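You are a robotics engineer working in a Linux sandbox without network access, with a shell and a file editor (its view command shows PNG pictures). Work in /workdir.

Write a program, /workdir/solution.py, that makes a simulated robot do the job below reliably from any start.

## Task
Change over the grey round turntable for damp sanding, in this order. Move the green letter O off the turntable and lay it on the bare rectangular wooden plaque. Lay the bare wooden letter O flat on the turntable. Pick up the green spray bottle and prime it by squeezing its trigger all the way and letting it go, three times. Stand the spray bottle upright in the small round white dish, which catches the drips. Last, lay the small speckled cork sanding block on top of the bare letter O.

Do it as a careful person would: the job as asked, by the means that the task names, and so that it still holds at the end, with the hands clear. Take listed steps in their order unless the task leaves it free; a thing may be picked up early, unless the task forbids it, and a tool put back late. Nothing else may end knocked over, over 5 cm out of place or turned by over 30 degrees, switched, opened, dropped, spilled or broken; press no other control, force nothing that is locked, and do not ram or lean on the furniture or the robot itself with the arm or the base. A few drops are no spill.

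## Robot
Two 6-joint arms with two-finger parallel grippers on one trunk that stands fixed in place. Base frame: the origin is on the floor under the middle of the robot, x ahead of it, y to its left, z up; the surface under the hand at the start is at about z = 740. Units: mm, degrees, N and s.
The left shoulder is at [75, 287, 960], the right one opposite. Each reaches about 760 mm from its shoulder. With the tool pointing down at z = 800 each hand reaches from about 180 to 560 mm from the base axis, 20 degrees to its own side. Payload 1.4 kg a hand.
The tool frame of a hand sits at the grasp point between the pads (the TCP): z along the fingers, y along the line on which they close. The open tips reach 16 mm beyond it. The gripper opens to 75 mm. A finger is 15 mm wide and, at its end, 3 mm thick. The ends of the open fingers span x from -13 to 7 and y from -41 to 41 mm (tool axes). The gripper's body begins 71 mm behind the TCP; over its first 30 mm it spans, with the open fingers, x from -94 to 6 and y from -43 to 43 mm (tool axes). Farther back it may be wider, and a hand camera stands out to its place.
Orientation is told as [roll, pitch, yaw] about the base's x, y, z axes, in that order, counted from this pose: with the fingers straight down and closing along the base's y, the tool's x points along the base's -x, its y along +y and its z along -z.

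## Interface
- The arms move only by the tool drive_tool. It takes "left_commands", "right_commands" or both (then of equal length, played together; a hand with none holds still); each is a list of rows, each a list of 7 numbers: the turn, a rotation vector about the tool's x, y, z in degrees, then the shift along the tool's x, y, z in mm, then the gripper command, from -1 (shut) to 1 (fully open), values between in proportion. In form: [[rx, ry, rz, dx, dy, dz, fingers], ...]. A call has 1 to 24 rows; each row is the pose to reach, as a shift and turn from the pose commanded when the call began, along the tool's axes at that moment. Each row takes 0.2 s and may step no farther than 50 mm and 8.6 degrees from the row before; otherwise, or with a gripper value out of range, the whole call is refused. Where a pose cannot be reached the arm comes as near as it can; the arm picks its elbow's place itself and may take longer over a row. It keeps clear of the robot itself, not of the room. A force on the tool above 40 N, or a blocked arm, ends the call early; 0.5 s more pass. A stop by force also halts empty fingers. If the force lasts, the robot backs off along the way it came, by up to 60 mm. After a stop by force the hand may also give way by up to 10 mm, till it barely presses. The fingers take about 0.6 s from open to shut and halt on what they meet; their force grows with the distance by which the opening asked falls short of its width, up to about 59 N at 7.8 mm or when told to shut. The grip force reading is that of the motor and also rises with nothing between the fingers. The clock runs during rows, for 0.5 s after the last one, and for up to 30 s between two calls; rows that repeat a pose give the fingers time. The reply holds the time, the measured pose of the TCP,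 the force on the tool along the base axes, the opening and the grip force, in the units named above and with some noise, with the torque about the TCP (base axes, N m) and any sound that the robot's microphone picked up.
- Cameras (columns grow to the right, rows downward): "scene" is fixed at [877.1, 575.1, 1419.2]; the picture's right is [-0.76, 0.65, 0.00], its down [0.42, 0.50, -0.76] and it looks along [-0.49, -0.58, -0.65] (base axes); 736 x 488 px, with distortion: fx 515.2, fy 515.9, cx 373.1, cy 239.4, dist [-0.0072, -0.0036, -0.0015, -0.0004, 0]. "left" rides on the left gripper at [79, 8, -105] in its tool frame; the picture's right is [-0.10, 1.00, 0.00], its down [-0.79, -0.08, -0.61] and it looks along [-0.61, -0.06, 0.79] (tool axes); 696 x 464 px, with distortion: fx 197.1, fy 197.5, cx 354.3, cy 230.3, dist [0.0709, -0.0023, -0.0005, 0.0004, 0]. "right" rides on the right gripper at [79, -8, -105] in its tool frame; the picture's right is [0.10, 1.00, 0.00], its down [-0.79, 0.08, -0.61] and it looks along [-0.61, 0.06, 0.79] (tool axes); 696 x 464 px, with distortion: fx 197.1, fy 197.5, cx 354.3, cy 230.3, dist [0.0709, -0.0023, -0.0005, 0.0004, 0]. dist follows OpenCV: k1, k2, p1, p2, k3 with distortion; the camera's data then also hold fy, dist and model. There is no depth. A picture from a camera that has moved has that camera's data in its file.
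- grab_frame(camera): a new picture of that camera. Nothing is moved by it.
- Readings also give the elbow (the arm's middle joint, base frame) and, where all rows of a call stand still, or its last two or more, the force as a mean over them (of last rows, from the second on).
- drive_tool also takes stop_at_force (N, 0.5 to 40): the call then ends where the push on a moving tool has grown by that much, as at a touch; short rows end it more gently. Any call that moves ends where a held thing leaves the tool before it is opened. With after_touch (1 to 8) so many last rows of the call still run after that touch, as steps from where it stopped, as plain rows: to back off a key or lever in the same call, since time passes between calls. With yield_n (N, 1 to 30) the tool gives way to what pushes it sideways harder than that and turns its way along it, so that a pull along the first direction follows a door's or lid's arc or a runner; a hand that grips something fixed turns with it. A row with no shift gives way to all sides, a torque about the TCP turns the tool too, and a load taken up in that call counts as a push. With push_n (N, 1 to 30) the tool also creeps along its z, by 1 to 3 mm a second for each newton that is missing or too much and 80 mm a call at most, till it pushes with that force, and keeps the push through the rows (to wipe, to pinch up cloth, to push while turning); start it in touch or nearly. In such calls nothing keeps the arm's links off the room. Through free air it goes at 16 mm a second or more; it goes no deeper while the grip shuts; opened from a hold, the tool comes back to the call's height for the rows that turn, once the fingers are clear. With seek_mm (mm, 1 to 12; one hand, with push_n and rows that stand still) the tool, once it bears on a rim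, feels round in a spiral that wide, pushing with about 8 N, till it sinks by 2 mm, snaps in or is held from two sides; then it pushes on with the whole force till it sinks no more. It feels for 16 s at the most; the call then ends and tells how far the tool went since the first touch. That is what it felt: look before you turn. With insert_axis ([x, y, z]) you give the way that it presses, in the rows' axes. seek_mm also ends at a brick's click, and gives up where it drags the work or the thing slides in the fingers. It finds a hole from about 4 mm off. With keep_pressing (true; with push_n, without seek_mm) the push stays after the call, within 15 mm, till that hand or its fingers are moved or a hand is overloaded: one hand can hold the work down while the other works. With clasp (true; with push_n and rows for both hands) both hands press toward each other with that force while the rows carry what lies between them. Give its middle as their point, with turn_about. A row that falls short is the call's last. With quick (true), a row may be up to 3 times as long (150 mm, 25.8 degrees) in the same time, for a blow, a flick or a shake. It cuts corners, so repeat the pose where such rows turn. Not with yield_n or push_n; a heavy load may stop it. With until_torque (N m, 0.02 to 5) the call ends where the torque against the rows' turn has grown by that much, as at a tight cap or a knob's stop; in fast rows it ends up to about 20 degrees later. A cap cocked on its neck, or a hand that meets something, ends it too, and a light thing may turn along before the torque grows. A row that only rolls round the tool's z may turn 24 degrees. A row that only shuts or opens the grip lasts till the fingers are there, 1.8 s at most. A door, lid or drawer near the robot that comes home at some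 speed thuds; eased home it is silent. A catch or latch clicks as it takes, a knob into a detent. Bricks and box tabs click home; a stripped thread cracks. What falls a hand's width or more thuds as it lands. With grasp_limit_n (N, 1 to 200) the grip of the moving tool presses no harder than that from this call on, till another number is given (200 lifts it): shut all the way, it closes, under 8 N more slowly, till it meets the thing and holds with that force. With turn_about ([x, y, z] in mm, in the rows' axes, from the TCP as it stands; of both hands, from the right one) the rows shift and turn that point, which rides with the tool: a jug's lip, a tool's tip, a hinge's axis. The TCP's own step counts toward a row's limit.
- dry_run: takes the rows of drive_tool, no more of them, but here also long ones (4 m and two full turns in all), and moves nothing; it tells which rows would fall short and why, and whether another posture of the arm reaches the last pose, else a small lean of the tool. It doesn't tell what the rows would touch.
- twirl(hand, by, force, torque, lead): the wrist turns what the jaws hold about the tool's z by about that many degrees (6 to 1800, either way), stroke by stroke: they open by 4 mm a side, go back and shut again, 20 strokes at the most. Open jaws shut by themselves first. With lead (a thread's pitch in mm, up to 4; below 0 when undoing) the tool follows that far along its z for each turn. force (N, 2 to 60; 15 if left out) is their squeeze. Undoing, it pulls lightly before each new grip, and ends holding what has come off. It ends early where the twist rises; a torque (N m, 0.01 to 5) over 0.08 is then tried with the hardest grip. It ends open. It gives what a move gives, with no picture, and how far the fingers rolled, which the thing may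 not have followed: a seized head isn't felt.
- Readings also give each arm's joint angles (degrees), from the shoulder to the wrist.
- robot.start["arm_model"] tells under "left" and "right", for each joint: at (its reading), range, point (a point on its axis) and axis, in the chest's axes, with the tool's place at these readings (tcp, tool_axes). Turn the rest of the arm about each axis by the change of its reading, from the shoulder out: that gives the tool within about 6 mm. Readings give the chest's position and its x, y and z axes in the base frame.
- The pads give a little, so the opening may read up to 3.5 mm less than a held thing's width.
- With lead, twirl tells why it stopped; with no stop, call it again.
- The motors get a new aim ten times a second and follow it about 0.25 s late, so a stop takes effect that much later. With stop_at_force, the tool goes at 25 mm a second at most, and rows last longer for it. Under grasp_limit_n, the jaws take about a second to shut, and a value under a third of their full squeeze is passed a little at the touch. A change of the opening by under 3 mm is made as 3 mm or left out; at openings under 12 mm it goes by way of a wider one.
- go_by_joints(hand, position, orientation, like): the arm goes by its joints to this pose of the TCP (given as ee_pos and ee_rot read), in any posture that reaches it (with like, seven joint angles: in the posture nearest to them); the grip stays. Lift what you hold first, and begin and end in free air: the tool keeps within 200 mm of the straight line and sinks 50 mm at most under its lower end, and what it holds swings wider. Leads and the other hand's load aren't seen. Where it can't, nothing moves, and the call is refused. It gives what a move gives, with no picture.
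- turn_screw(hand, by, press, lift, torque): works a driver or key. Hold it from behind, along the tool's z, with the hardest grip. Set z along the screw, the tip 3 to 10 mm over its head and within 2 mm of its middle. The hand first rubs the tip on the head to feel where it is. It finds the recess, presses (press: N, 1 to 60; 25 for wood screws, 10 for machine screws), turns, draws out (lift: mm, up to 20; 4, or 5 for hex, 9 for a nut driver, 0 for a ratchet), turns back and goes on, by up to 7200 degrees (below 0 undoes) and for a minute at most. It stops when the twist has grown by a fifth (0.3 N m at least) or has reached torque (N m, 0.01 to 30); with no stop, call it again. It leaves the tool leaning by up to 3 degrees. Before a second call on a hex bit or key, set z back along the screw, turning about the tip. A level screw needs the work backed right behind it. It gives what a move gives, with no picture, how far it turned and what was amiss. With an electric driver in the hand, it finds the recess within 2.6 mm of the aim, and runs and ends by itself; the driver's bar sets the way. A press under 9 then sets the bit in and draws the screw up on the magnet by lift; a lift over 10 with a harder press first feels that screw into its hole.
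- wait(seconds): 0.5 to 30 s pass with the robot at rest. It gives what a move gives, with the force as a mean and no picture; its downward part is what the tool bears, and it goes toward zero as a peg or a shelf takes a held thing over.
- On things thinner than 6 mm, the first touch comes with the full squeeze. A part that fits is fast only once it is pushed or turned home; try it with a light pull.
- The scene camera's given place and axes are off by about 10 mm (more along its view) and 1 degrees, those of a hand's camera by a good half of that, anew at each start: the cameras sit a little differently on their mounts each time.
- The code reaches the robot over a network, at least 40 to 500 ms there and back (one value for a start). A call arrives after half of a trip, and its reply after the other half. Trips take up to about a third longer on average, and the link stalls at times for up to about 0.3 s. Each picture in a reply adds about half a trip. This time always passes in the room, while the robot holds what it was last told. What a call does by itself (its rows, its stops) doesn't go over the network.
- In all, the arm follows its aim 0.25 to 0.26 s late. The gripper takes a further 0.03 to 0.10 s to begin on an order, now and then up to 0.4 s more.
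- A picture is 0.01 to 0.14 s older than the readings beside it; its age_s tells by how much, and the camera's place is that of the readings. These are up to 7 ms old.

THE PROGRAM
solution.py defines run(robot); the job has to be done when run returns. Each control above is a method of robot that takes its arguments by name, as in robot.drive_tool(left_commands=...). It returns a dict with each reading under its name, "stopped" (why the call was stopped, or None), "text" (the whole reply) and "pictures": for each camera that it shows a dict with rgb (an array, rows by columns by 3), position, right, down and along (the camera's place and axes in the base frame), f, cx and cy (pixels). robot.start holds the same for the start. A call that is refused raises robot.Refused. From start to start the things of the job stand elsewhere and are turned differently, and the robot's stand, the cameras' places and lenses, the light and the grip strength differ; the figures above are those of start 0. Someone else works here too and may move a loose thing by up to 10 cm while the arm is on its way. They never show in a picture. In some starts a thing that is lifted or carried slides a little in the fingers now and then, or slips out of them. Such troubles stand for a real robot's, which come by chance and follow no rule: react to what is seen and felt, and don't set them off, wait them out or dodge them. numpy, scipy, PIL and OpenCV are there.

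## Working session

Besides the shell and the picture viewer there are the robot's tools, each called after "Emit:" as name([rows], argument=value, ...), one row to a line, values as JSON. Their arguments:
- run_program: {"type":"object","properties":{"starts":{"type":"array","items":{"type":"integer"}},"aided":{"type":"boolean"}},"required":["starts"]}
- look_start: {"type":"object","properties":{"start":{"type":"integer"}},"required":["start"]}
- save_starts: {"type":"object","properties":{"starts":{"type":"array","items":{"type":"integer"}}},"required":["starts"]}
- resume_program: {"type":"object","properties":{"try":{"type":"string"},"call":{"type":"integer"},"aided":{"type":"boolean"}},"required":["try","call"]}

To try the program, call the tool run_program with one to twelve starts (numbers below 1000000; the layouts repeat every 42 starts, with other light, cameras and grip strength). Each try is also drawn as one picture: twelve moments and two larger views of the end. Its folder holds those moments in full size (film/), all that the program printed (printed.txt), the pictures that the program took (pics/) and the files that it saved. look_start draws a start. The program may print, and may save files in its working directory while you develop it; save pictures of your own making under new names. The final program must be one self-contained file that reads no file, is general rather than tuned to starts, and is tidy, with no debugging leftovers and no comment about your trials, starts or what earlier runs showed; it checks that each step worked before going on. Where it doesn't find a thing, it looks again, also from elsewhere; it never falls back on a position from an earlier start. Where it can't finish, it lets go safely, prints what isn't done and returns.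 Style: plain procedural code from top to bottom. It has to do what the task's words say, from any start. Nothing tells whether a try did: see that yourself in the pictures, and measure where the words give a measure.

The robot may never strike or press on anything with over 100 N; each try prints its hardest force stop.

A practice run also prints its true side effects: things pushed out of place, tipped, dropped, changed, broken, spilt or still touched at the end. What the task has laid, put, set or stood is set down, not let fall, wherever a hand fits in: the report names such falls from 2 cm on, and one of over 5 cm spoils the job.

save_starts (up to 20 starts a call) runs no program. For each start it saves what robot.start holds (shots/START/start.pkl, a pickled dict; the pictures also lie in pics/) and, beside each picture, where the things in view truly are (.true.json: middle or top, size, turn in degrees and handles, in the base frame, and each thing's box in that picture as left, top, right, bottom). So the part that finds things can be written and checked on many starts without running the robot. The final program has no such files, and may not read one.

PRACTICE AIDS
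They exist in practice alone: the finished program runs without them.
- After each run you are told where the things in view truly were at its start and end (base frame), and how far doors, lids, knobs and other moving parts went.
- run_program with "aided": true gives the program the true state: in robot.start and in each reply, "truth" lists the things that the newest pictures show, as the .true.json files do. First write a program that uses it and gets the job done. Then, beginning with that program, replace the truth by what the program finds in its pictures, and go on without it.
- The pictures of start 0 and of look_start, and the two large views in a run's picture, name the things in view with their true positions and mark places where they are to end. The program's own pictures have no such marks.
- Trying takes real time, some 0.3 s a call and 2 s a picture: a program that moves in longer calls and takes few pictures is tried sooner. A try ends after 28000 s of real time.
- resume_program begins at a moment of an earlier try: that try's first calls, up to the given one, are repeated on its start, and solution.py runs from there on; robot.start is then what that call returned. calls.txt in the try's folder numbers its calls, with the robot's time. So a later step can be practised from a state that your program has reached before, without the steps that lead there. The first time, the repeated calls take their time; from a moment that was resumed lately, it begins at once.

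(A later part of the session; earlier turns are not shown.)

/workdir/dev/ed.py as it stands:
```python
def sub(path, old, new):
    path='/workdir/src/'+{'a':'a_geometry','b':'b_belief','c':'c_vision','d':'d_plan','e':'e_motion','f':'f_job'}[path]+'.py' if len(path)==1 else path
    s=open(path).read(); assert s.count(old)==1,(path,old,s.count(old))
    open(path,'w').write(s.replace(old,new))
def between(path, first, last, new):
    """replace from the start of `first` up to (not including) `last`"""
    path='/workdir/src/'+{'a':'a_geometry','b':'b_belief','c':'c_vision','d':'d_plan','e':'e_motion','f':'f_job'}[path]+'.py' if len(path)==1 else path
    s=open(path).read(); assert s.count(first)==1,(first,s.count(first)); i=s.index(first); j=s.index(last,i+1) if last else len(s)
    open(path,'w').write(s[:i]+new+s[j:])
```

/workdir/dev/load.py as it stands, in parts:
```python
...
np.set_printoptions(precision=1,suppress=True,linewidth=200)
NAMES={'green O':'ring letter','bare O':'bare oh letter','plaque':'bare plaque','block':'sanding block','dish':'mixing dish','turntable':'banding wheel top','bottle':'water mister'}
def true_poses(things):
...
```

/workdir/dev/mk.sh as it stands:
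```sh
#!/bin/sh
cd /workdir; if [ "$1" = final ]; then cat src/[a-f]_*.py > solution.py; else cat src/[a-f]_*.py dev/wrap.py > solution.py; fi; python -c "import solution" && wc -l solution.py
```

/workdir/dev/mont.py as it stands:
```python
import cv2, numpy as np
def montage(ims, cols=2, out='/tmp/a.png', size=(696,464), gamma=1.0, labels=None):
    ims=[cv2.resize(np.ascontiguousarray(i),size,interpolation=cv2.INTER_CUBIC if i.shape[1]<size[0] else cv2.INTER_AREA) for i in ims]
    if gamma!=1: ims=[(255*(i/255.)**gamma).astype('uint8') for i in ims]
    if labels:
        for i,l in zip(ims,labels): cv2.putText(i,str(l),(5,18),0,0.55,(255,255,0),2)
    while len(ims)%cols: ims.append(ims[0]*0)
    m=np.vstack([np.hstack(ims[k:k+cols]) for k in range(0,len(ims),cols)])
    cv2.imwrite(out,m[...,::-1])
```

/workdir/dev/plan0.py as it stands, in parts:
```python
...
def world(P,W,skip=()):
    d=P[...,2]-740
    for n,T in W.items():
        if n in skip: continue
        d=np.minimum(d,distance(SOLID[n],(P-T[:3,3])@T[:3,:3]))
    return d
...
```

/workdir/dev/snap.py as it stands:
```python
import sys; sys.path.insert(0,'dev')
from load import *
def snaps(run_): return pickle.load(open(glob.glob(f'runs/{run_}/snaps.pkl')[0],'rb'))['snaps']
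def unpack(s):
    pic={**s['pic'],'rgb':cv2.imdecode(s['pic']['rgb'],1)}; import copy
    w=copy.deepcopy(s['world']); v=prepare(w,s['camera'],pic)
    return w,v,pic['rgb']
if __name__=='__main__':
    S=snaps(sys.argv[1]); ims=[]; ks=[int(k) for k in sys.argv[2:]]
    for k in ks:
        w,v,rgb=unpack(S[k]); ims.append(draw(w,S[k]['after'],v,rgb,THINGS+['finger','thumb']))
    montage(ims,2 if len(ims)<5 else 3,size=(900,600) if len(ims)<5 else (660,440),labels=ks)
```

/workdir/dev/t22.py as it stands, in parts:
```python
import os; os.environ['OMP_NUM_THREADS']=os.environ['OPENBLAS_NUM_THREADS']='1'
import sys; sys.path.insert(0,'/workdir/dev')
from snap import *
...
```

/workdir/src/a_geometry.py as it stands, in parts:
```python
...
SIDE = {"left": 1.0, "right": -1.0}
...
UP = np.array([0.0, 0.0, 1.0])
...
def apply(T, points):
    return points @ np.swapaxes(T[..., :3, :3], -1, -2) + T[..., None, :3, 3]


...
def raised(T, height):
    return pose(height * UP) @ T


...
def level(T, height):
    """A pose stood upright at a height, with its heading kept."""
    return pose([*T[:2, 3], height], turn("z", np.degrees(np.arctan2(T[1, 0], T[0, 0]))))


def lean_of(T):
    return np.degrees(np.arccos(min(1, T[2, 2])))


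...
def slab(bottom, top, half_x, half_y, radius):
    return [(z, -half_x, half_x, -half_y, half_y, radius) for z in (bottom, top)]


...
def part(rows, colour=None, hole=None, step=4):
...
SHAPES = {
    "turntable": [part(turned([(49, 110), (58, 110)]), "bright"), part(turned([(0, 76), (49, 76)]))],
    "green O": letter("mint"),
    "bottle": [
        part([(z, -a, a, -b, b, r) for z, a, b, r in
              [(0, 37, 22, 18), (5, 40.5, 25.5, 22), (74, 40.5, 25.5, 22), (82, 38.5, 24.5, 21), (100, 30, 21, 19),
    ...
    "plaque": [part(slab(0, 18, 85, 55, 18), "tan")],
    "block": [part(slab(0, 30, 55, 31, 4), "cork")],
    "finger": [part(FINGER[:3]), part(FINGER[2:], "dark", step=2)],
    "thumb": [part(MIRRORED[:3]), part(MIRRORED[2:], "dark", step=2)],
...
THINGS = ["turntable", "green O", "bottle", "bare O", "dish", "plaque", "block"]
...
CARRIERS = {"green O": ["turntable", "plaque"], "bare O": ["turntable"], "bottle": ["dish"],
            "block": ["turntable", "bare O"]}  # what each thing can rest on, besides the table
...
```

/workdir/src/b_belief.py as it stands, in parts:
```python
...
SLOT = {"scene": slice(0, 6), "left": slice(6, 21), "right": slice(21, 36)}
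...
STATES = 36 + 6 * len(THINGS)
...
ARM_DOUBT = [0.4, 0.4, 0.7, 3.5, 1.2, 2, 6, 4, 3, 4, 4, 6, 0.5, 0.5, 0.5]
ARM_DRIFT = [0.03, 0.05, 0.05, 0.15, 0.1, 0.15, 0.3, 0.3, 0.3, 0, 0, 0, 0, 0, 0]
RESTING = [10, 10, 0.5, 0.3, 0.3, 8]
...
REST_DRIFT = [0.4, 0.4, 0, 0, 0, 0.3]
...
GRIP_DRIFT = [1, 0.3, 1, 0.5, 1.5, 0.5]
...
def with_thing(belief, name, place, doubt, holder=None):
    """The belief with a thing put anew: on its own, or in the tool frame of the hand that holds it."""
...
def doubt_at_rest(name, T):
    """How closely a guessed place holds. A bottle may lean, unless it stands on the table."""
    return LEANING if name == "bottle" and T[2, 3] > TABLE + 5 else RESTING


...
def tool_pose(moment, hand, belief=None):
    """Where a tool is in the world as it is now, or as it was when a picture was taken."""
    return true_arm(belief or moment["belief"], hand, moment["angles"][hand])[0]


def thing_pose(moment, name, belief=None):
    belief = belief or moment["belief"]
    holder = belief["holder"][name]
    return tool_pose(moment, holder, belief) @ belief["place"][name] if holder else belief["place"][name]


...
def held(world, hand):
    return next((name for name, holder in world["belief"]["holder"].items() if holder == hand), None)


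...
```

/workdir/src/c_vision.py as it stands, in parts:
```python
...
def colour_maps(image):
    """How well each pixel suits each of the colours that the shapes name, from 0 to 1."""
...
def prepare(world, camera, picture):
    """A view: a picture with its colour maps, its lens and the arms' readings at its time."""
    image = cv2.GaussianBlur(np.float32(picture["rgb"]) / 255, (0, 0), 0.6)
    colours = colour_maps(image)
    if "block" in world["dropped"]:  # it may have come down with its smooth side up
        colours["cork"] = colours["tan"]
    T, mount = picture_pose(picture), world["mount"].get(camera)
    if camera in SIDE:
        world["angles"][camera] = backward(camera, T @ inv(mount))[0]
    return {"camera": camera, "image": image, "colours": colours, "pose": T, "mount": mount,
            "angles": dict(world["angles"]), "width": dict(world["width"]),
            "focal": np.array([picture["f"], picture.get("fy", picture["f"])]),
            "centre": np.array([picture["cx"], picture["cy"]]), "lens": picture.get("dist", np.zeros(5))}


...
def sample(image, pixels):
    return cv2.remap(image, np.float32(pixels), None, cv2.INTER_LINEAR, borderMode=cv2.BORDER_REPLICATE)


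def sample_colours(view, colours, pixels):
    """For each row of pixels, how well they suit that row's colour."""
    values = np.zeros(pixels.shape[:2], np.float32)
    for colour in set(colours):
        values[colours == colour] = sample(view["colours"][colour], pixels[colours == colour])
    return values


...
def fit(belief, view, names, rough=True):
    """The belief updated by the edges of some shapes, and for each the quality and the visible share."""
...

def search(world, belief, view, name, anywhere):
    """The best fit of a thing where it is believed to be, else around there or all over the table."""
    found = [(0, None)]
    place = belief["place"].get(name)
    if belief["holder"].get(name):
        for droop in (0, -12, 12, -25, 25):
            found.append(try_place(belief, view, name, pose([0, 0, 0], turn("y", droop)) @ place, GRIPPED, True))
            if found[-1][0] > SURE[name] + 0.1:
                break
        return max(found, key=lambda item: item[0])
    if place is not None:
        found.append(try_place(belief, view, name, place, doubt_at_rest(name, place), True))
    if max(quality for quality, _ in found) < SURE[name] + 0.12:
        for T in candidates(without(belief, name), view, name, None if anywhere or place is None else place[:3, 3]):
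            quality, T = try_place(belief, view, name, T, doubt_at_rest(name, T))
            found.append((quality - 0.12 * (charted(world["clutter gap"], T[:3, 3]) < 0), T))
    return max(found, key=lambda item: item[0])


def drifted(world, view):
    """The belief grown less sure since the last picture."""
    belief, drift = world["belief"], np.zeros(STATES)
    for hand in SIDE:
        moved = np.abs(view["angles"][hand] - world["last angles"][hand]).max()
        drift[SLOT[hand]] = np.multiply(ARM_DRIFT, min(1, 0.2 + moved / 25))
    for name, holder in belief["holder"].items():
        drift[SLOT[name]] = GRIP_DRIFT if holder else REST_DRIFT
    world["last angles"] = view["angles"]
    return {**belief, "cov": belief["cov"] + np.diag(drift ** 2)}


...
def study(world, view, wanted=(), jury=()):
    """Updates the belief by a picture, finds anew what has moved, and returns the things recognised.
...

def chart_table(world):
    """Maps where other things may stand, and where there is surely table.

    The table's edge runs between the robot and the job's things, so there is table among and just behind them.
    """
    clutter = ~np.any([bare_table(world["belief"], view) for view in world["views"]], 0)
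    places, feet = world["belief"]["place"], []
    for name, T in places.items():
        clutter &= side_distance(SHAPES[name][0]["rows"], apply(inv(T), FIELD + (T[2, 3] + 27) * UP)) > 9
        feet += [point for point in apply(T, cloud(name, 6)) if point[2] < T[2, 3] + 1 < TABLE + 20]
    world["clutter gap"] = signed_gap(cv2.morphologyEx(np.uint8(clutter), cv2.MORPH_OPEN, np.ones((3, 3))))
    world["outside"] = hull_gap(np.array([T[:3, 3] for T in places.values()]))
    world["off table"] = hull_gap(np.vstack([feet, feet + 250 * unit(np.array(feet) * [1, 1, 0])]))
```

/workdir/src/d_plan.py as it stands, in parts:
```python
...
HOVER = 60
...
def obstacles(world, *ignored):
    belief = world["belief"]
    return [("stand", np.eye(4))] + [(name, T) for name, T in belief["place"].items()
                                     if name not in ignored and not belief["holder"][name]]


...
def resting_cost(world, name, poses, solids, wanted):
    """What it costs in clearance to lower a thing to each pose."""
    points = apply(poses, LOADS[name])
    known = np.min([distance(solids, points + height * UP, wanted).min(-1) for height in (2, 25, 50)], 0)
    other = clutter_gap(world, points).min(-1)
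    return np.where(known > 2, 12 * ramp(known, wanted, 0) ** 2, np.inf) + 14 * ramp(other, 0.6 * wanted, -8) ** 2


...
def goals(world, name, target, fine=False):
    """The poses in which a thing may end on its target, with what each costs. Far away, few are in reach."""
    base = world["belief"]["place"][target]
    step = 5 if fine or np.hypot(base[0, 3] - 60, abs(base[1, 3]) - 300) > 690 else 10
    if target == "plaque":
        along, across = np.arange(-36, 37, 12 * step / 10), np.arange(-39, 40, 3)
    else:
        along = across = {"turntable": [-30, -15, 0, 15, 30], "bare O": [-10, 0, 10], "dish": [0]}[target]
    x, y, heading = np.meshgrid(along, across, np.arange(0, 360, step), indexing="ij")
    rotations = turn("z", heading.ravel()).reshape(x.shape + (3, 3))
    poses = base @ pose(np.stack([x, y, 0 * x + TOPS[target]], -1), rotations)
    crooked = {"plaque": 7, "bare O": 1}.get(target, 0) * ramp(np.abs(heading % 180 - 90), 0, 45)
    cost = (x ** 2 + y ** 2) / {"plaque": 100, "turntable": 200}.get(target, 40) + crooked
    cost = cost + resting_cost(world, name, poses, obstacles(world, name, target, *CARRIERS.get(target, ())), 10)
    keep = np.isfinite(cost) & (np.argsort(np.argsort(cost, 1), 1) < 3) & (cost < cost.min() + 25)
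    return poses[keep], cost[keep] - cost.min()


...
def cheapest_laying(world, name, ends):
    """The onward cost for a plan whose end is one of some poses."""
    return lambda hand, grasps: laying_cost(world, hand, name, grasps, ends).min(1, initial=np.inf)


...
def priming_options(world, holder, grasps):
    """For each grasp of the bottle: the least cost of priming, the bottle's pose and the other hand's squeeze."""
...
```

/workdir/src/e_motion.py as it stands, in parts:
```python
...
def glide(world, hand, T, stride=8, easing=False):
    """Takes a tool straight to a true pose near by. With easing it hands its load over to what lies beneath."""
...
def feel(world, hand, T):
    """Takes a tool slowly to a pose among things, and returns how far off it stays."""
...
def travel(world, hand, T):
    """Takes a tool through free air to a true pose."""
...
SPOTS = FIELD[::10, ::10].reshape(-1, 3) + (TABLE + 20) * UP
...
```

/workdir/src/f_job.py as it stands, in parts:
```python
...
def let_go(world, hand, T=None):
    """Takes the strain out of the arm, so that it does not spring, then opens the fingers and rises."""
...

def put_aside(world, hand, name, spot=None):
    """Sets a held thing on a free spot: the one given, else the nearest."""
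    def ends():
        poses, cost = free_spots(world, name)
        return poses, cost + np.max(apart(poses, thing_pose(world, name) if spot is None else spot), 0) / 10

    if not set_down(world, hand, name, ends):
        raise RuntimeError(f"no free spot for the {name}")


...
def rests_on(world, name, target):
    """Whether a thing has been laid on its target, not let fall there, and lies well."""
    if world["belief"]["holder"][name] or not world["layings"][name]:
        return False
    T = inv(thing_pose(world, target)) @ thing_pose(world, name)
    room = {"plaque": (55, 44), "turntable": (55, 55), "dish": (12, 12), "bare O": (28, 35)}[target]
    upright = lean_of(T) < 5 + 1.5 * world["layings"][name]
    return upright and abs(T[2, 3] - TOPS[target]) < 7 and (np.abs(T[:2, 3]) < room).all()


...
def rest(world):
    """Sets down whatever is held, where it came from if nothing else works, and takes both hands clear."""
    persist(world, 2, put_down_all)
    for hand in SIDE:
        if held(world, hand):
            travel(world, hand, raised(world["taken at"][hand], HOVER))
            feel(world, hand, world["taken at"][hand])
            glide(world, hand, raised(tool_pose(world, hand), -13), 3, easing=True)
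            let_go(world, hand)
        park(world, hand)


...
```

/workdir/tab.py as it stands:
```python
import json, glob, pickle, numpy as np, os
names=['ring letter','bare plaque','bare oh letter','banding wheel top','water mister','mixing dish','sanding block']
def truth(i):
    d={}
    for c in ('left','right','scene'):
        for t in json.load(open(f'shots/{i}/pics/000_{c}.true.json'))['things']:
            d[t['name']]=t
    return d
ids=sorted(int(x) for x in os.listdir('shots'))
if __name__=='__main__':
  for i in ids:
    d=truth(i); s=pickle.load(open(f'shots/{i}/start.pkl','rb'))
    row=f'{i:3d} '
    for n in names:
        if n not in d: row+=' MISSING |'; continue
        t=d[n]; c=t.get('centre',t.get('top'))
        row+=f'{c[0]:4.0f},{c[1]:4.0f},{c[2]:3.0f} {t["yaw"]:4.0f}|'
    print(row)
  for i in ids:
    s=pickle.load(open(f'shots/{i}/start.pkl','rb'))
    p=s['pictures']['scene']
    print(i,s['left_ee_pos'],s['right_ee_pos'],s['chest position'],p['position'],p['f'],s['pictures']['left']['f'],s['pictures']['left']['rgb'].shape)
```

```bash
cd /workdir; cat > dev/t23.py <<'E'
# sequential replay of the filter with other settings
import os; os.environ['OMP_NUM_THREADS']=os.environ['OPENBLAS_NUM_THREADS']='1'
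import sys; sys.path.insert(0,'/workdir/dev')
from snap import *
import load,copy
cv2.setNumThreads(1)
def replay(arg):
    run_,setting=arg
    exec(setting,vars(load))
    D=pickle.load(open(f'runs/{run_}/snaps.pkl','rb')); S=D['snaps']
    k0=max(k for k,s in enumerate(S) if not s['world']['belief']['place'] and k>0)-1   # second pass of the survey
    b=None; out=[]; prev=None; credit=None
    for k in range(k0,len(S)):
        s=S[k]; s['world'].setdefault('dropped',set()); w,v,rgb=unpack(s); w.update(D['maps']); old=w['belief']
        if b is None: b=old
        else:
            for n,T in old['place'].items():
                if n not in prev['place']: b=with_thing(b,n,T,RESTING)
                elif not np.array_equal(T,prev['place'][n]):
                    if old['holder'][n]: b=with_thing(b,n,T,load.GRIPPED,old['holder'][n])
                    else:
                        h=prev['holder'][n]; T=level(tool_pose(w,h,b)@inv(tool_pose(w,h,old))@T,T[2,3]); b=with_thing(b,n,T,doubt_at_rest(n,T))
        w['belief']=b; prev=s['after']
        load.study(w,v,s['wanted']); b=w['belief']
        if s['wanted'] and not s['anywhere']:
            m=load.fit({**b,'cov':np.eye(STATES)*1e-6},v,s['wanted'],False)[1]
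            err={}
            if s['truth']:
                things=s['truth']['things'] if isinstance(s['truth'],dict) else s['truth']; d={t['name']:t for t in things}
                for n,nn in NAMES.items():
                    if nn in d:
                        c=np.array(d[nn].get('centre',d[nn].get('top'))); mm={'bottle':[-8.7,0,112.5],'turntable':[0,0,58],'dish':[0,0,14],'plaque':[0,0,9]}.get(n,[0,0,15.3])
                        err[n]=apply(thing_pose(w,n),np.array([mm],float))[0]-c
                com=np.median(list(err.values()),0)*[1,1,0]; err={n:e-com for n,e in err.items()}
            for n in s['wanted']: out.append((run_,k,s['camera'],n,b['holder'][n],m.get(n,(0,0))[0],err.get(n)))
    return out
if __name__=='__main__':
    from multiprocessing import Pool
    runs=sys.argv[1].split(','); runs=[p.split('/')[1] for r in runs for p in sorted(glob.glob(f'runs/{r}/snaps.pkl'))]
    for setting in sys.argv[2:]:
        with Pool(2) as p: R=sum(p.map(replay,[(r,setting) for r in runs],1),[])
        print(setting[:200])
        for label,sel in (('hand,rest',lambda r:r[2]!='scene' and not r[4]),('hand,held',lambda r:r[2]!='scene' and r[4]),('scene,rest',lambda r:r[2]=='scene' and not r[4]),('scene,held',lambda r:r[2]=='scene' and r[4]),('block hand',lambda r:r[2]!='scene' and r[3]=='block')):
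            q=np.array([r[5] for r in R if sel(r)]); e=np.array([r[6] for r in R if sel(r) and r[6] is not None])
            print('  %-11s n %d q %.3f low %.3f | xy med %.1f p95 %.1f | z mean %.1f p95 %.1f'%(label,len(q),q.mean(),(q<.3).mean(),*np.percentile(norm(e[:,:2],axis=1),[50,95]),e[:,2].mean(),np.percentile(abs(e[:,2]),95)))
        print('  ',[(r[1],round(r[5],2),None if r[6] is None else np.round(r[6]).tolist()) for r in R if '1009' in r[0] and r[3]=='block' and r[2]!='scene'],flush=True)
E
cat > /tmp/s1.txt <<'E'
SHAPES['block']=[part([(z,-a,a,-b,b,.5) for z,a,b in ((0,53,30),(4,55,31),(25,55,31),(29,53.5,30))],'cork')]
E
cat > /tmp/d1.txt <<'E'
def drifted(world, view):
    belief, drift = world["belief"], np.zeros(STATES)
    for hand in SIDE:
        moved = np.abs(view["angles"][hand] - world["last angles"][hand]).max()
        drift[SLOT[hand]] = np.multiply(ARM_DRIFT, min(CAP, 0.2 + moved / 25))
    for name, holder in belief["holder"].items():
        drift[SLOT[name]] = GRIP_DRIFT if holder else REST_DRIFT
    world["last angles"] = view["angles"]
    return {**belief, "cov": belief["cov"] + np.diag(drift ** 2)}
E
time python dev/t23.py '033_start4[235]*,03[45]_start1009,035_start1012' "pass" "$(cat /tmp/s1.txt)"
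```

```text
pass
  hand,rest   n 253 q 0.470 low 0.138 | xy med 1.4 p95 4.6 | z mean 0.2 p95 2.3
  hand,held   n 176 q 0.474 low 0.170 | xy med 2.0 p95 5.8 | z mean 1.0 p95 4.7
  scene,rest  n 350 q 0.593 low 0.006 | xy med 1.2 p95 2.7 | z mean 0.1 p95 2.3
  scene,held  n 70 q 0.524 low 0.043 | xy med 1.6 p95 3.3 | z mean 2.9 p95 5.8
  block hand  n 64 q 0.502 low 0.016 | xy med 3.4 p95 6.2 | z mean -0.5 p95 2.4
   [(53, np.float64(0.31), None), (54, np.float64(0.17), None), (55, np.float64(0.52), None), (56, np.float64(0.41), None), (64, np.float64(0.6), [-6.0, -9.0, 2.0]), (65, np.float64(0.63), [-7.0, -9.0, 2.0]), (66, np.float64(0.54), [-1.0, -8.0, 4.0]), (67, np.float64(0.51), [5.0, 3.0, -2.0]), (69, np.float64(0.48), [4.0, -1.0, 3.0]), (70, np.float64(0.53), [1.0, -2.0, -2.0])]
Still running in the background as job /tmp/bash_jobs.1000/efbd64f8825c (pid 20209).
```

```bash
cd /workdir; tail -7 /tmp/bash_jobs.1000/efbd64f8825c/stdout | sed 's/np.float64//g'; sed -i 's/round(r\[5\],2)/round(float(r[5]),2)/' dev/t23.py
S=$(cat /tmp/s1.txt); D=$(cat /tmp/d1.txt)
(python dev/t23.py '033_start4[235]*,03[45]_start1009,035_start1012' "CAP=3
$S
$D" "CAP=3; ARM_DRIFT=[0.04, 0.05, 0.05, 0.15, 0.1, 0.15, 0.7, 0.7, 0.7, 0, 0, 0, 0, 0, 0]
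$S
$D" "CAP=3; ARM_DRIFT=[0.1, 0.1, 0.1, 0.2, 0.2, 0.2, 1, 1, 1, 0, 0, 0, 0, 0, 0]
$S
$D" > /tmp/t23.out 2>&1; echo done)
```

```text
SHAPES['block']=[part([(z,-a,a,-b,b,.5) for z,a,b in ((0,53,30),(4,55,31),(25,55,31),(29,53.5,30))],'cork')]
  hand,rest   n 253 q 0.476 low 0.138 | xy med 1.3 p95 4.1 | z mean 0.2 p95 2.1
  hand,held   n 176 q 0.488 low 0.170 | xy med 1.6 p95 4.5 | z mean 1.0 p95 4.4
  scene,rest  n 350 q 0.593 low 0.006 | xy med 1.1 p95 2.6 | z mean 0.1 p95 2.1
  scene,held  n 70 q 0.525 low 0.043 | xy med 1.5 p95 3.4 | z mean 2.5 p95 5.4
  block hand  n 64 q 0.544 low 0.047 | xy med 1.5 p95 2.9 | z mean 0.5 p95 1.8
   [(53, (0.3), None), (54, (0.14), None), (55, (0.65), None), (56, (0.42), None), (64, (0.14), [-3.0, -1.0, 1.0]), (65, (0.26), [-2.0, -1.0, 1.0]), (66, (0.66), [-3.0, -4.0, 5.0]), (67, (0.61), [0.0, 2.0, -2.0]), (69, (0.58), [0.0, -1.0, -1.0]), (70, (0.56), [-2.0, -1.0, -1.0])]
Still running in the background as job /tmp/bash_jobs.1000/1cdf529d9927 (pid 20418).
```

```bash
grep -v -e '^SHAPES' -e '^def' -e '^    belief' /tmp/t23.out | cut -c1-330
```

```text
CAP=3
    f
  hand,rest   n 253 q 0.494 low 0.111 | xy med 1.2 p95 3.6 | z mean 0.2 p95 2.2
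  hand,held   n 176 q 0.488 low 0.170 | xy med 1.4 p95 4.0 | z mean 1.0 p95 4.0
  scene,rest  n 350 q 0.596 low 0.009 | xy med 1.1 p95 2.8 | z mean 0.1 p95 2.3
  scene,held  n 70 q 0.526 low 0.029 | xy med 1.4 p95 3.7 | z mean 2.2 p95 4.9
  block hand  n 64 q 0.576 low 0.000 | xy med 1.3 p95 3.1 | z mean 0.5 p95 1.8
   [(53, 0.7, None), (54, 0.67, None), (55, 0.64, None), (56, 0.69, None), (64, 0.71, [-3.0, -1.0, 1.0]), (65, 0.63, [-4.0, -1.0, 1.0]), (66, 0.66, [-0.0, -1.0, 0.0]), (67, 0.61, [1.0, 2.0, -2.0]), (69, 0.58, [0.0, -1.0, -1.0]), (70, 0.57, [-2.0, -1.0, -1.0])]
CAP=3; ARM_DRIFT=[0.04, 0.05, 0.05, 0.15, 0.1, 0.15, 0.7, 0.7, 0.7, 0, 0, 0, 0, 0, 0]
  hand,rest   n 253 q 0.494 low 0.103 | xy med 1.1 p95 3.6 | z mean 0.2 p95 2.2
  hand,held   n 176 q 0.491 low 0.159 | xy med 1.4 p95 4.1 | z mean 1.0 p95 4.3
  scene,rest  n 350 q 0.595 low 0.003 | xy med 1.1 p95 3.0 | z mean 0.1 p95 2.3
  scene,held  n 70 q 0.527 low 0.029 | xy med 1.3 p95 3.6 | z mean 2.2 p95 5.1
  block hand  n 64 q 0.577 low 0.000 | xy med 1.4 p95 3.6 | z mean 0.4 p95 1.8
   [(53, 0.7, None), (54, 0.66, None), (55, 0.65, None), (56, 0.7, None), (64, 0.71, [-3.0, -1.0, 1.0]), (65, 0.64, [-3.0, -1.0, 1.0]), (66, 0.65, [-0.0, -1.0, -0.0]), (67, 0.61, [1.0, 1.0, -3.0]), (69, 0.57, [0.0, -1.0, -1.0]), (70, 0.57, [-2.0, -1.0, -1.0])]
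CAP=3; ARM_DRIFT=[0.1, 0.1, 0.1, 0.2, 0.2, 0.2, 1, 1, 1, 0, 0, 0, 0, 0, 0]
  hand,rest   n 253 q 0.501 low 0.099 | xy med 1.2 p95 3.2 | z mean 0.2 p95 2.2
  hand,held   n 176 q 0.493 low 0.165 | xy med 1.2 p95 3.4 | z mean 0.9 p95 4.2
  scene,rest  n 350 q 0.595 low 0.006 | xy med 1.2 p95 3.0 | z mean 0.1 p95 2.4
  scene,held  n 70 q 0.528 low 0.029 | xy med 1.7 p95 3.7 | z mean 2.2 p95 5.4
  block hand  n 64 q 0.578 low 0.016 | xy med 1.4 p95 3.2 | z mean 0.3 p95 1.9
   [(53, 0.71, None), (54, 0.7, None), (55, 0.65, None), (56, 0.7, None), (64, 0.71, [-3.0, -1.0, 0.0]), (65, 0.69, [-3.0, -1.0, 0.0]), (66, 0.65, [0.0, -1.0, -0.0]), (67, 0.61, [1.0, 1.0, -2.0]), (69, 0.57, [0.0, -1.0, -0.0]), (70, 0.56, [-1.0, -1.0, -1.0])]
```

```bash
cd /workdir; cat > /tmp/e.py <<'E'
import sys; sys.path.insert(0,'/workdir/dev')
from ed import *
sub('a','''    "block": [part(slab(0, 30, 55, 31, 4), "cork")],
''','''    "block": [part([(z, -a, a, -b, b, 0.5) for z, a, b in [(0, 53, 30), (4, 55, 31), (25, 55, 31), (29, 53.5, 30)]],
                   "cork")],
''')
sub('b','ARM_DRIFT = [0.03, 0.05, 0.05, 0.15, 0.1, 0.15, 0.3, 0.3, 0.3, 0, 0, 0, 0, 0, 0]','ARM_DRIFT = [0.07, 0.07, 0.07, 0.17, 0.15, 0.17, 0.6, 0.6, 0.6, 0, 0, 0, 0, 0, 0]')
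sub('c','min(1, 0.2 + moved / 25)','min(3, 0.2 + moved / 25)')
sub('c','''    """The belief grown less sure since the last picture."""''','''    """The belief grown less sure since the last picture, the more so the more an arm's posture has changed."""''')
E
python /tmp/e.py; cat > /tmp/r.py <<'E'
import sys; sys.path.insert(0,'/workdir/dev')
from snap import *
for p in sorted(glob.glob('runs/0[23]*/snaps.pkl')):
    run_=p.split('/')[1]
    if run_[:3] in('021','034'): continue
    S=snaps(run_); s=S[-1]
    if not s['truth']: continue
    things=s['truth']['things'] if isinstance(s['truth'],dict) else s['truth']; d={t['name']:t for t in things}
    if 'water mister' in d and 'mixing dish' in d: print(run_[:3]+'_'+run_[9:],d['water mister'].get('tilt'),'(%.1f)'%lean_of(inv(s['after']['place']['dish'])@s['after']['place']['bottle']),end='; ')
E
python /tmp/r.py; echo; grep -n 'colours"\]' src/*.py | cut -c1-150; cat dev/t7.py | head -30; /usr/bin/time -f '%M KB %e s' python dev/t8.py 0 4 7 ; /usr/bin/time -f '%M KB' python -c "import solution"
```

```text
025_11 1 (0.2); 025_17 2 (1.4); 025_18 1 (1.0); 025_20 2 (2.3); 025_21 2 (1.7); 025_22 0 (0.8); 025_23 1 (0.9); 025_25 2 (1.8); 025_26 3 (1.2); 025_27 7 (5.5); 025_30 1 (1.0); 025_6 3 (1.4); 027_32 4 (3.5); 027_33 4 (4.3); 027_35 2 (2.1); 027_38 1 (0.2); 027_39 5 (5.3); 027_40 2 (1.1); 028_22 0 (1.5); 028_30 95 (0.8); 028_36 3 (2.8); 028_41 95 (94.5); 029_42 2 (2.1); 029_43 2 (2.4); 029_44 1 (0.3); 029_45 1 (1.1); 029_46 4 (3.4); 029_47 3 (2.8); 029_49 2 (1.6); 029_56 4 (3.1); 029_58 0 (0.2); 029_71 2 (1.4); 029_76 1 (1.7); 029_79 3 (3.3); 030_100 1 (1.2); 030_118 1 (1.1); 030_121 2 (1.0); 030_42 2 (1.6); 030_55 1 (0.3); 030_84 1 (1.2); 033_426 1 (0.6); 033_431 3 (2.5); 033_432 2 (1.4); 033_433 1 (0.2); 033_439 1 (1.1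); 033_446 6 (4.3); 033_450 4 (3.8); 033_453 1 (0.6); 033_457 1 (0.9); 033_84 1 (0.9); 035_1009 7 (5.9); 035_1012 5 (3.9); 
src/c_vision.py:64:        values[colours == colour] = sample(view["colours"][colour], pixels[colours == colour])
src/c_vision.py:220:    suits = cv2.blur(sample(view["colours"][body["colour"]], pixels) * in_frame(view, pixels), (13, 13))
src/c_vision.py:269:    suits = ramp(np.mean(sample(view["colours"][SHAPES[name][0]["colour"]], pixels) > 0.35), 0.45, 0.9)
src/c_vision.py:388:    free = in_frame(view, pixels) & (sample(view["colours"]["dark"], pixels) > 0.5)
import sys; sys.path.insert(0,'dev')
from load import *
def job(i):
    s=pickle.load(open(f'shots/{i}/start.pkl','rb')); w=mkworld(s); W=true_poses(truth(i).values()); t=time.time()
    for v in w['views']: study(w,v,[n for n in THINGS if len(w['witnesses'][n])<2],w['views'])
    P=w['belief']['place']
    line=f'{i:2d} '+'|'.join(f'{len(w["witnesses"][n])} {w["credit"][n]*100:2.0f}'+((' BAD%3.0f %3.0f'%perr(n,P[n],W[n]) if perr(n,P[n],W[n])[0]>22 or abs(perr(n,P[n],W[n])[1])>12 else '') if n in P and n in W else ' none') for n in THINGS)
    for n,T in W.items(): w['belief']=with_thing(w['belief'],n,T,[1,1,.5,.3,.3,1])
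    for v in w['views']: w['belief']=fit(w['belief'],v,THINGS)[0]
    chart_table(w); del w['views'],w['robot']
    pickle.dump(w,open(f'/tmp/w{i}.pkl','wb'))
    return line
if __name__=='__main__':
    from multiprocessing import Pool
    print(THINGS)
    for l in Pool(2).imap(job,[int(a) for a in sys.argv[1:]] or ids): print(l,flush=True)bash: /usr/bin/time: No such file or directory
bash: /usr/bin/time: No such file or directory
```

```bash
cd /workdir; cat dev/t8.py | head -50; cat > /tmp/m.py <<'E'
import sys; sys.path.insert(0,'/workdir/dev')
from load import *
import resource,tracemalloc
rss=lambda:resource.getrusage(0).ru_maxrss//1024
print('import',rss())
tracemalloc.start()
def peak(label,f,*a):
    tracemalloc.reset_peak(); c=tracemalloc.get_traced_memory()[0]; r=f(*a); print(label,'peak +%.0f MB'%((tracemalloc.get_traced_memory()[1]-c)/1e6),'kept %.0f'%((tracemalloc.get_traced_memory()[0]-c)/1e6),'rss',rss()); return r
s=pickle.load(open('shots/4/start.pkl','rb')); w=peak('world',mkworld,s)
for v in w['views']: peak('study',study,w,v,THINGS,w['views'])
peak('chart',chart_table,w)
g=peak('goals',goals,w,'green O','plaque')
peak('plan',plan,w,'green O',cheapest_laying(w,'green O',g))
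peak('spots',spots_out_of_the_way,w)
peak('free',free_spots,w,'green O')
peak('prime',plan,w,'bottle',lambda arm,gr:priming_options(w,arm,gr)[0])
peak('view',best_view,w,'left',SPOTS,np.ones(len(SPOTS)),0*UP)
peak('route',route,w,'left',w['angles']['left']+[-60,10,10,0,0,0],22)
E
python /tmp/m.py
```

```text
import sys; sys.path.insert(0,'dev')
from load import *
def desc(T):
    z=T[:3,2]; return 't%.0f'%(np.degrees(np.arccos(-z[2])))
def bend(g): return ('*' if abs(squared(g)[0,1])<0.99 else '')+('~%.0f'%np.degrees(np.arcsin(abs(g[2,1]))) if abs(g[2,1])>0.05 else '')
def gm(w,hand,name,T,op):
    g=[];m=[];o=[]
    for h in (0,20,40,60):
        a,mm=readings_for(w['belief'],hand,raised(T,h)); k,ot,wa=arm_gaps(w,hand,a,op,obstacles(w,name)); g.append(k[wa>=25].min()); m.append(mm); o.append(ot.min())
    return ('g%.0f'%min(g) if min(g)<14 else '')+('c%.0f'%min(o) if min(o)<5 else '')+('m%.0f'%min(m) if min(m)<10 else '')
def move(w,name,onward,ends):
    out=''
    for stage in range(3):
        c,hand,grasp,spot=plan(w,name,onward)
        if hand is None: return out+'NONE ',None,None
        out+=f'{c:.0f}{hand[0]}{bend(grasp) if "O" in name else ""}{desc(thing_pose(w,name)@grasp)}{gm(w,hand,name,thing_pose(w,name)@grasp,OPENINGS[name])} '
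        grasp=squared(grasp)
        if spot is None: break
        out+='@%.0f%s '%(spot[2,3],gm(w,hand,name,spot@grasp,OPENINGS[name]-10)); w['belief']=with_thing(w['belief'],name,spot,RESTING)
    if ends is not None:
        c=laying_cost(w,hand,name,grasp[None],ends)[0]
        if not np.isfinite(c.min()): return out+'NOLAY ',hand,grasp
        out+='L'+gm(w,hand,name,ends[0][c.argmin()]@grasp,OPENINGS[name]-10)+' '; w['belief']=with_thing(w['belief'],name,ends[0][c.argmin()],RESTING)
    return out,hand,grasp
def job(i):
    w=pickle.load(open(f'/tmp/w{i}.pkl','rb')); out=f'{i:2d} '; t=time.time(); moved=False
    for name,target in PLACES.items():
        if 'O' in name and not moved and bottle_in_the_way(w,name,target):
            sp=spots_out_of_the_way(w); moved=True; out+='ASIDE '+move(w,'bottle',cheapest_laying(w,'bottle',sp),sp)[0]+'%s '%thing_pose(w,'bottle')[:2,3].round().astype(int)
        ends=goals(w,name,target); on=cheapest_laying(w,name,ends)
        if name=='bottle':
            o,hand,g=move(w,name,lambda arm,gs: priming_options(w,arm,gs)[0]+np.minimum(on(arm,gs),REGRASP+2),None)
            out+=o
            if hand: out+='p%.0f '%priming_options(w,hand,g[None])[0][0]; c=laying_cost(w,hand,name,g[None],ends)[0]; out+='d%.0f '%c.min(); w['belief']=with_thing(w['belief'],name,ends[0][c.argmin()],RESTING)
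        else: out+=move(w,name,on,ends)[0]
        if name=='green O':
            r=inv(thing_pose(w,target))@thing_pose(w,name); out+='>%.0f,%.0f a%.0f '%(*r[:2,3],abs(np.degrees(np.arctan2(r[1,0],r[0,0]))%180-90))
        out+='| '
    return out+'%.0fs'%(time.time()-t)
if __name__=='__main__':
    from multiprocessing import Pool
    for l in Pool(2).imap(job,[int(a) for a in sys.argv[1:] if a.isdigit()] or [i for i in ids if i<42]): print(l,flush=True)
import 82
world peak +59 MB kept 45 rss 146
study peak +11 MB kept 0 rss 149
study peak +13 MB kept 0 rss 153
study peak +16 MB kept 0 rss 156
chart peak +21 MB kept 0 rss 159
goals peak +124 MB kept 0 rss 270
plan peak +33 MB kept 0 rss 270
spots peak +48 MB kept 0 rss 270
free peak +7 MB kept 0 rss 270
prime peak +66 MB kept 0 rss 270
view peak +27 MB kept 0 rss 270
route peak +3 MB kept 0 rss 270
```

```bash
cd /workdir; cat > /tmp/e.py <<'E'
import sys; sys.path.insert(0,'/workdir/dev')
from ed import *
sub('c','''    colours = colour_maps(image)
''','''    colours = {colour: np.uint8(255 * suits + 0.5) for colour, suits in colour_maps(image).items()}
''')
sub('c','''def sample_colours(view''','''def suiting(view, colour, pixels):
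    return np.float32(sample(view["colours"][colour], pixels)) / 255


def sample_colours(view''')
sub('c','sample(view["colours"][colour], pixels[colours == colour])','suiting(view, colour, pixels[colours == colour])')
sub('c','sample(view["colours"][body["colour"]], pixels)','suiting(view, body["colour"], pixels)')
sub('c','sample(view["colours"][SHAPES[name][0]["colour"]], pixels)','suiting(view, SHAPES[name][0]["colour"], pixels)')
sub('c','sample(view["colours"]["dark"], pixels)','suiting(view, "dark", pixels)')
sub('e','''    chart_table(world)

''','''    chart_table(world)
    del views[1:]

''')
sub('d','''    cost = cost + resting_cost(world, name, poses, obstacles(world, name, target, *CARRIERS.get(target, ())), 10)
''','''    solids = obstacles(world, name, target, *CARRIERS.get(target, ()))
    cost = cost + [resting_cost(world, name, row, solids, 10) for row in poses]
''')
sub('f','''def put_aside(world, hand, name, spot=None):
    """Sets a held thing on a free spot: the one given, else the nearest."""
''','''def put_back(world, hand):
    """Sets a held thing down where it was taken, the way it is held, and distrusts that grasp."""
    name = held(world, hand)
    world["failed grasps"][name].append(inv(world["belief"]["place"][name]))
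    travel(world, hand, raised(world["taken at"][hand], HOVER))
    feel(world, hand, world["taken at"][hand])
    glide(world, hand, raised(tool_pose(world, hand), -8), 3, easing=True)
    let_go(world, hand)


def put_aside(world, hand, name, spot=None):
    """Sets a held thing on a free spot: the one given, else the nearest, else the one it came from."""
''')
sub('f','''        raise RuntimeError(f"no free spot for the {name}")
''','''        put_back(world, hand)
''')
sub('f','''            travel(world, hand, raised(world["taken at"][hand], HOVER))
            feel(world, hand, world["taken at"][hand])
            glide(world, hand, raised(tool_pose(world, hand), -13), 3, easing=True)
            let_go(world, hand)
        park''','''            put_back(world, hand)
        park''')
sub('f','lean_of(T) < 5 + 1.5 *','lean_of(T) < 3.5 + 1.5 *')
E
python /tmp/e.py; python /tmp/m.py; dev/mk.sh; python dev/t7.py $(seq 0 27) $(seq 29 41) | awk '/BAD|none/' 
```

```text
import 83
world peak +43 MB kept 21 rss 131
study peak +11 MB kept 0 rss 131
study peak +13 MB kept 0 rss 131
study peak +16 MB kept 0 rss 132
chart peak +21 MB kept 0 rss 136
goals peak +14 MB kept 0 rss 136
plan peak +33 MB kept 0 rss 158
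spots peak +48 MB kept 0 rss 167
free peak +7 MB kept 0 rss 167
prime peak +66 MB kept 0 rss 182
view peak +27 MB kept 0 rss 182
route peak +3 MB kept 0 rss 182
1926 solution.py
Still running in the background as job /tmp/bash_jobs.1000/ab0ba80caf82 (pid 20647).
```

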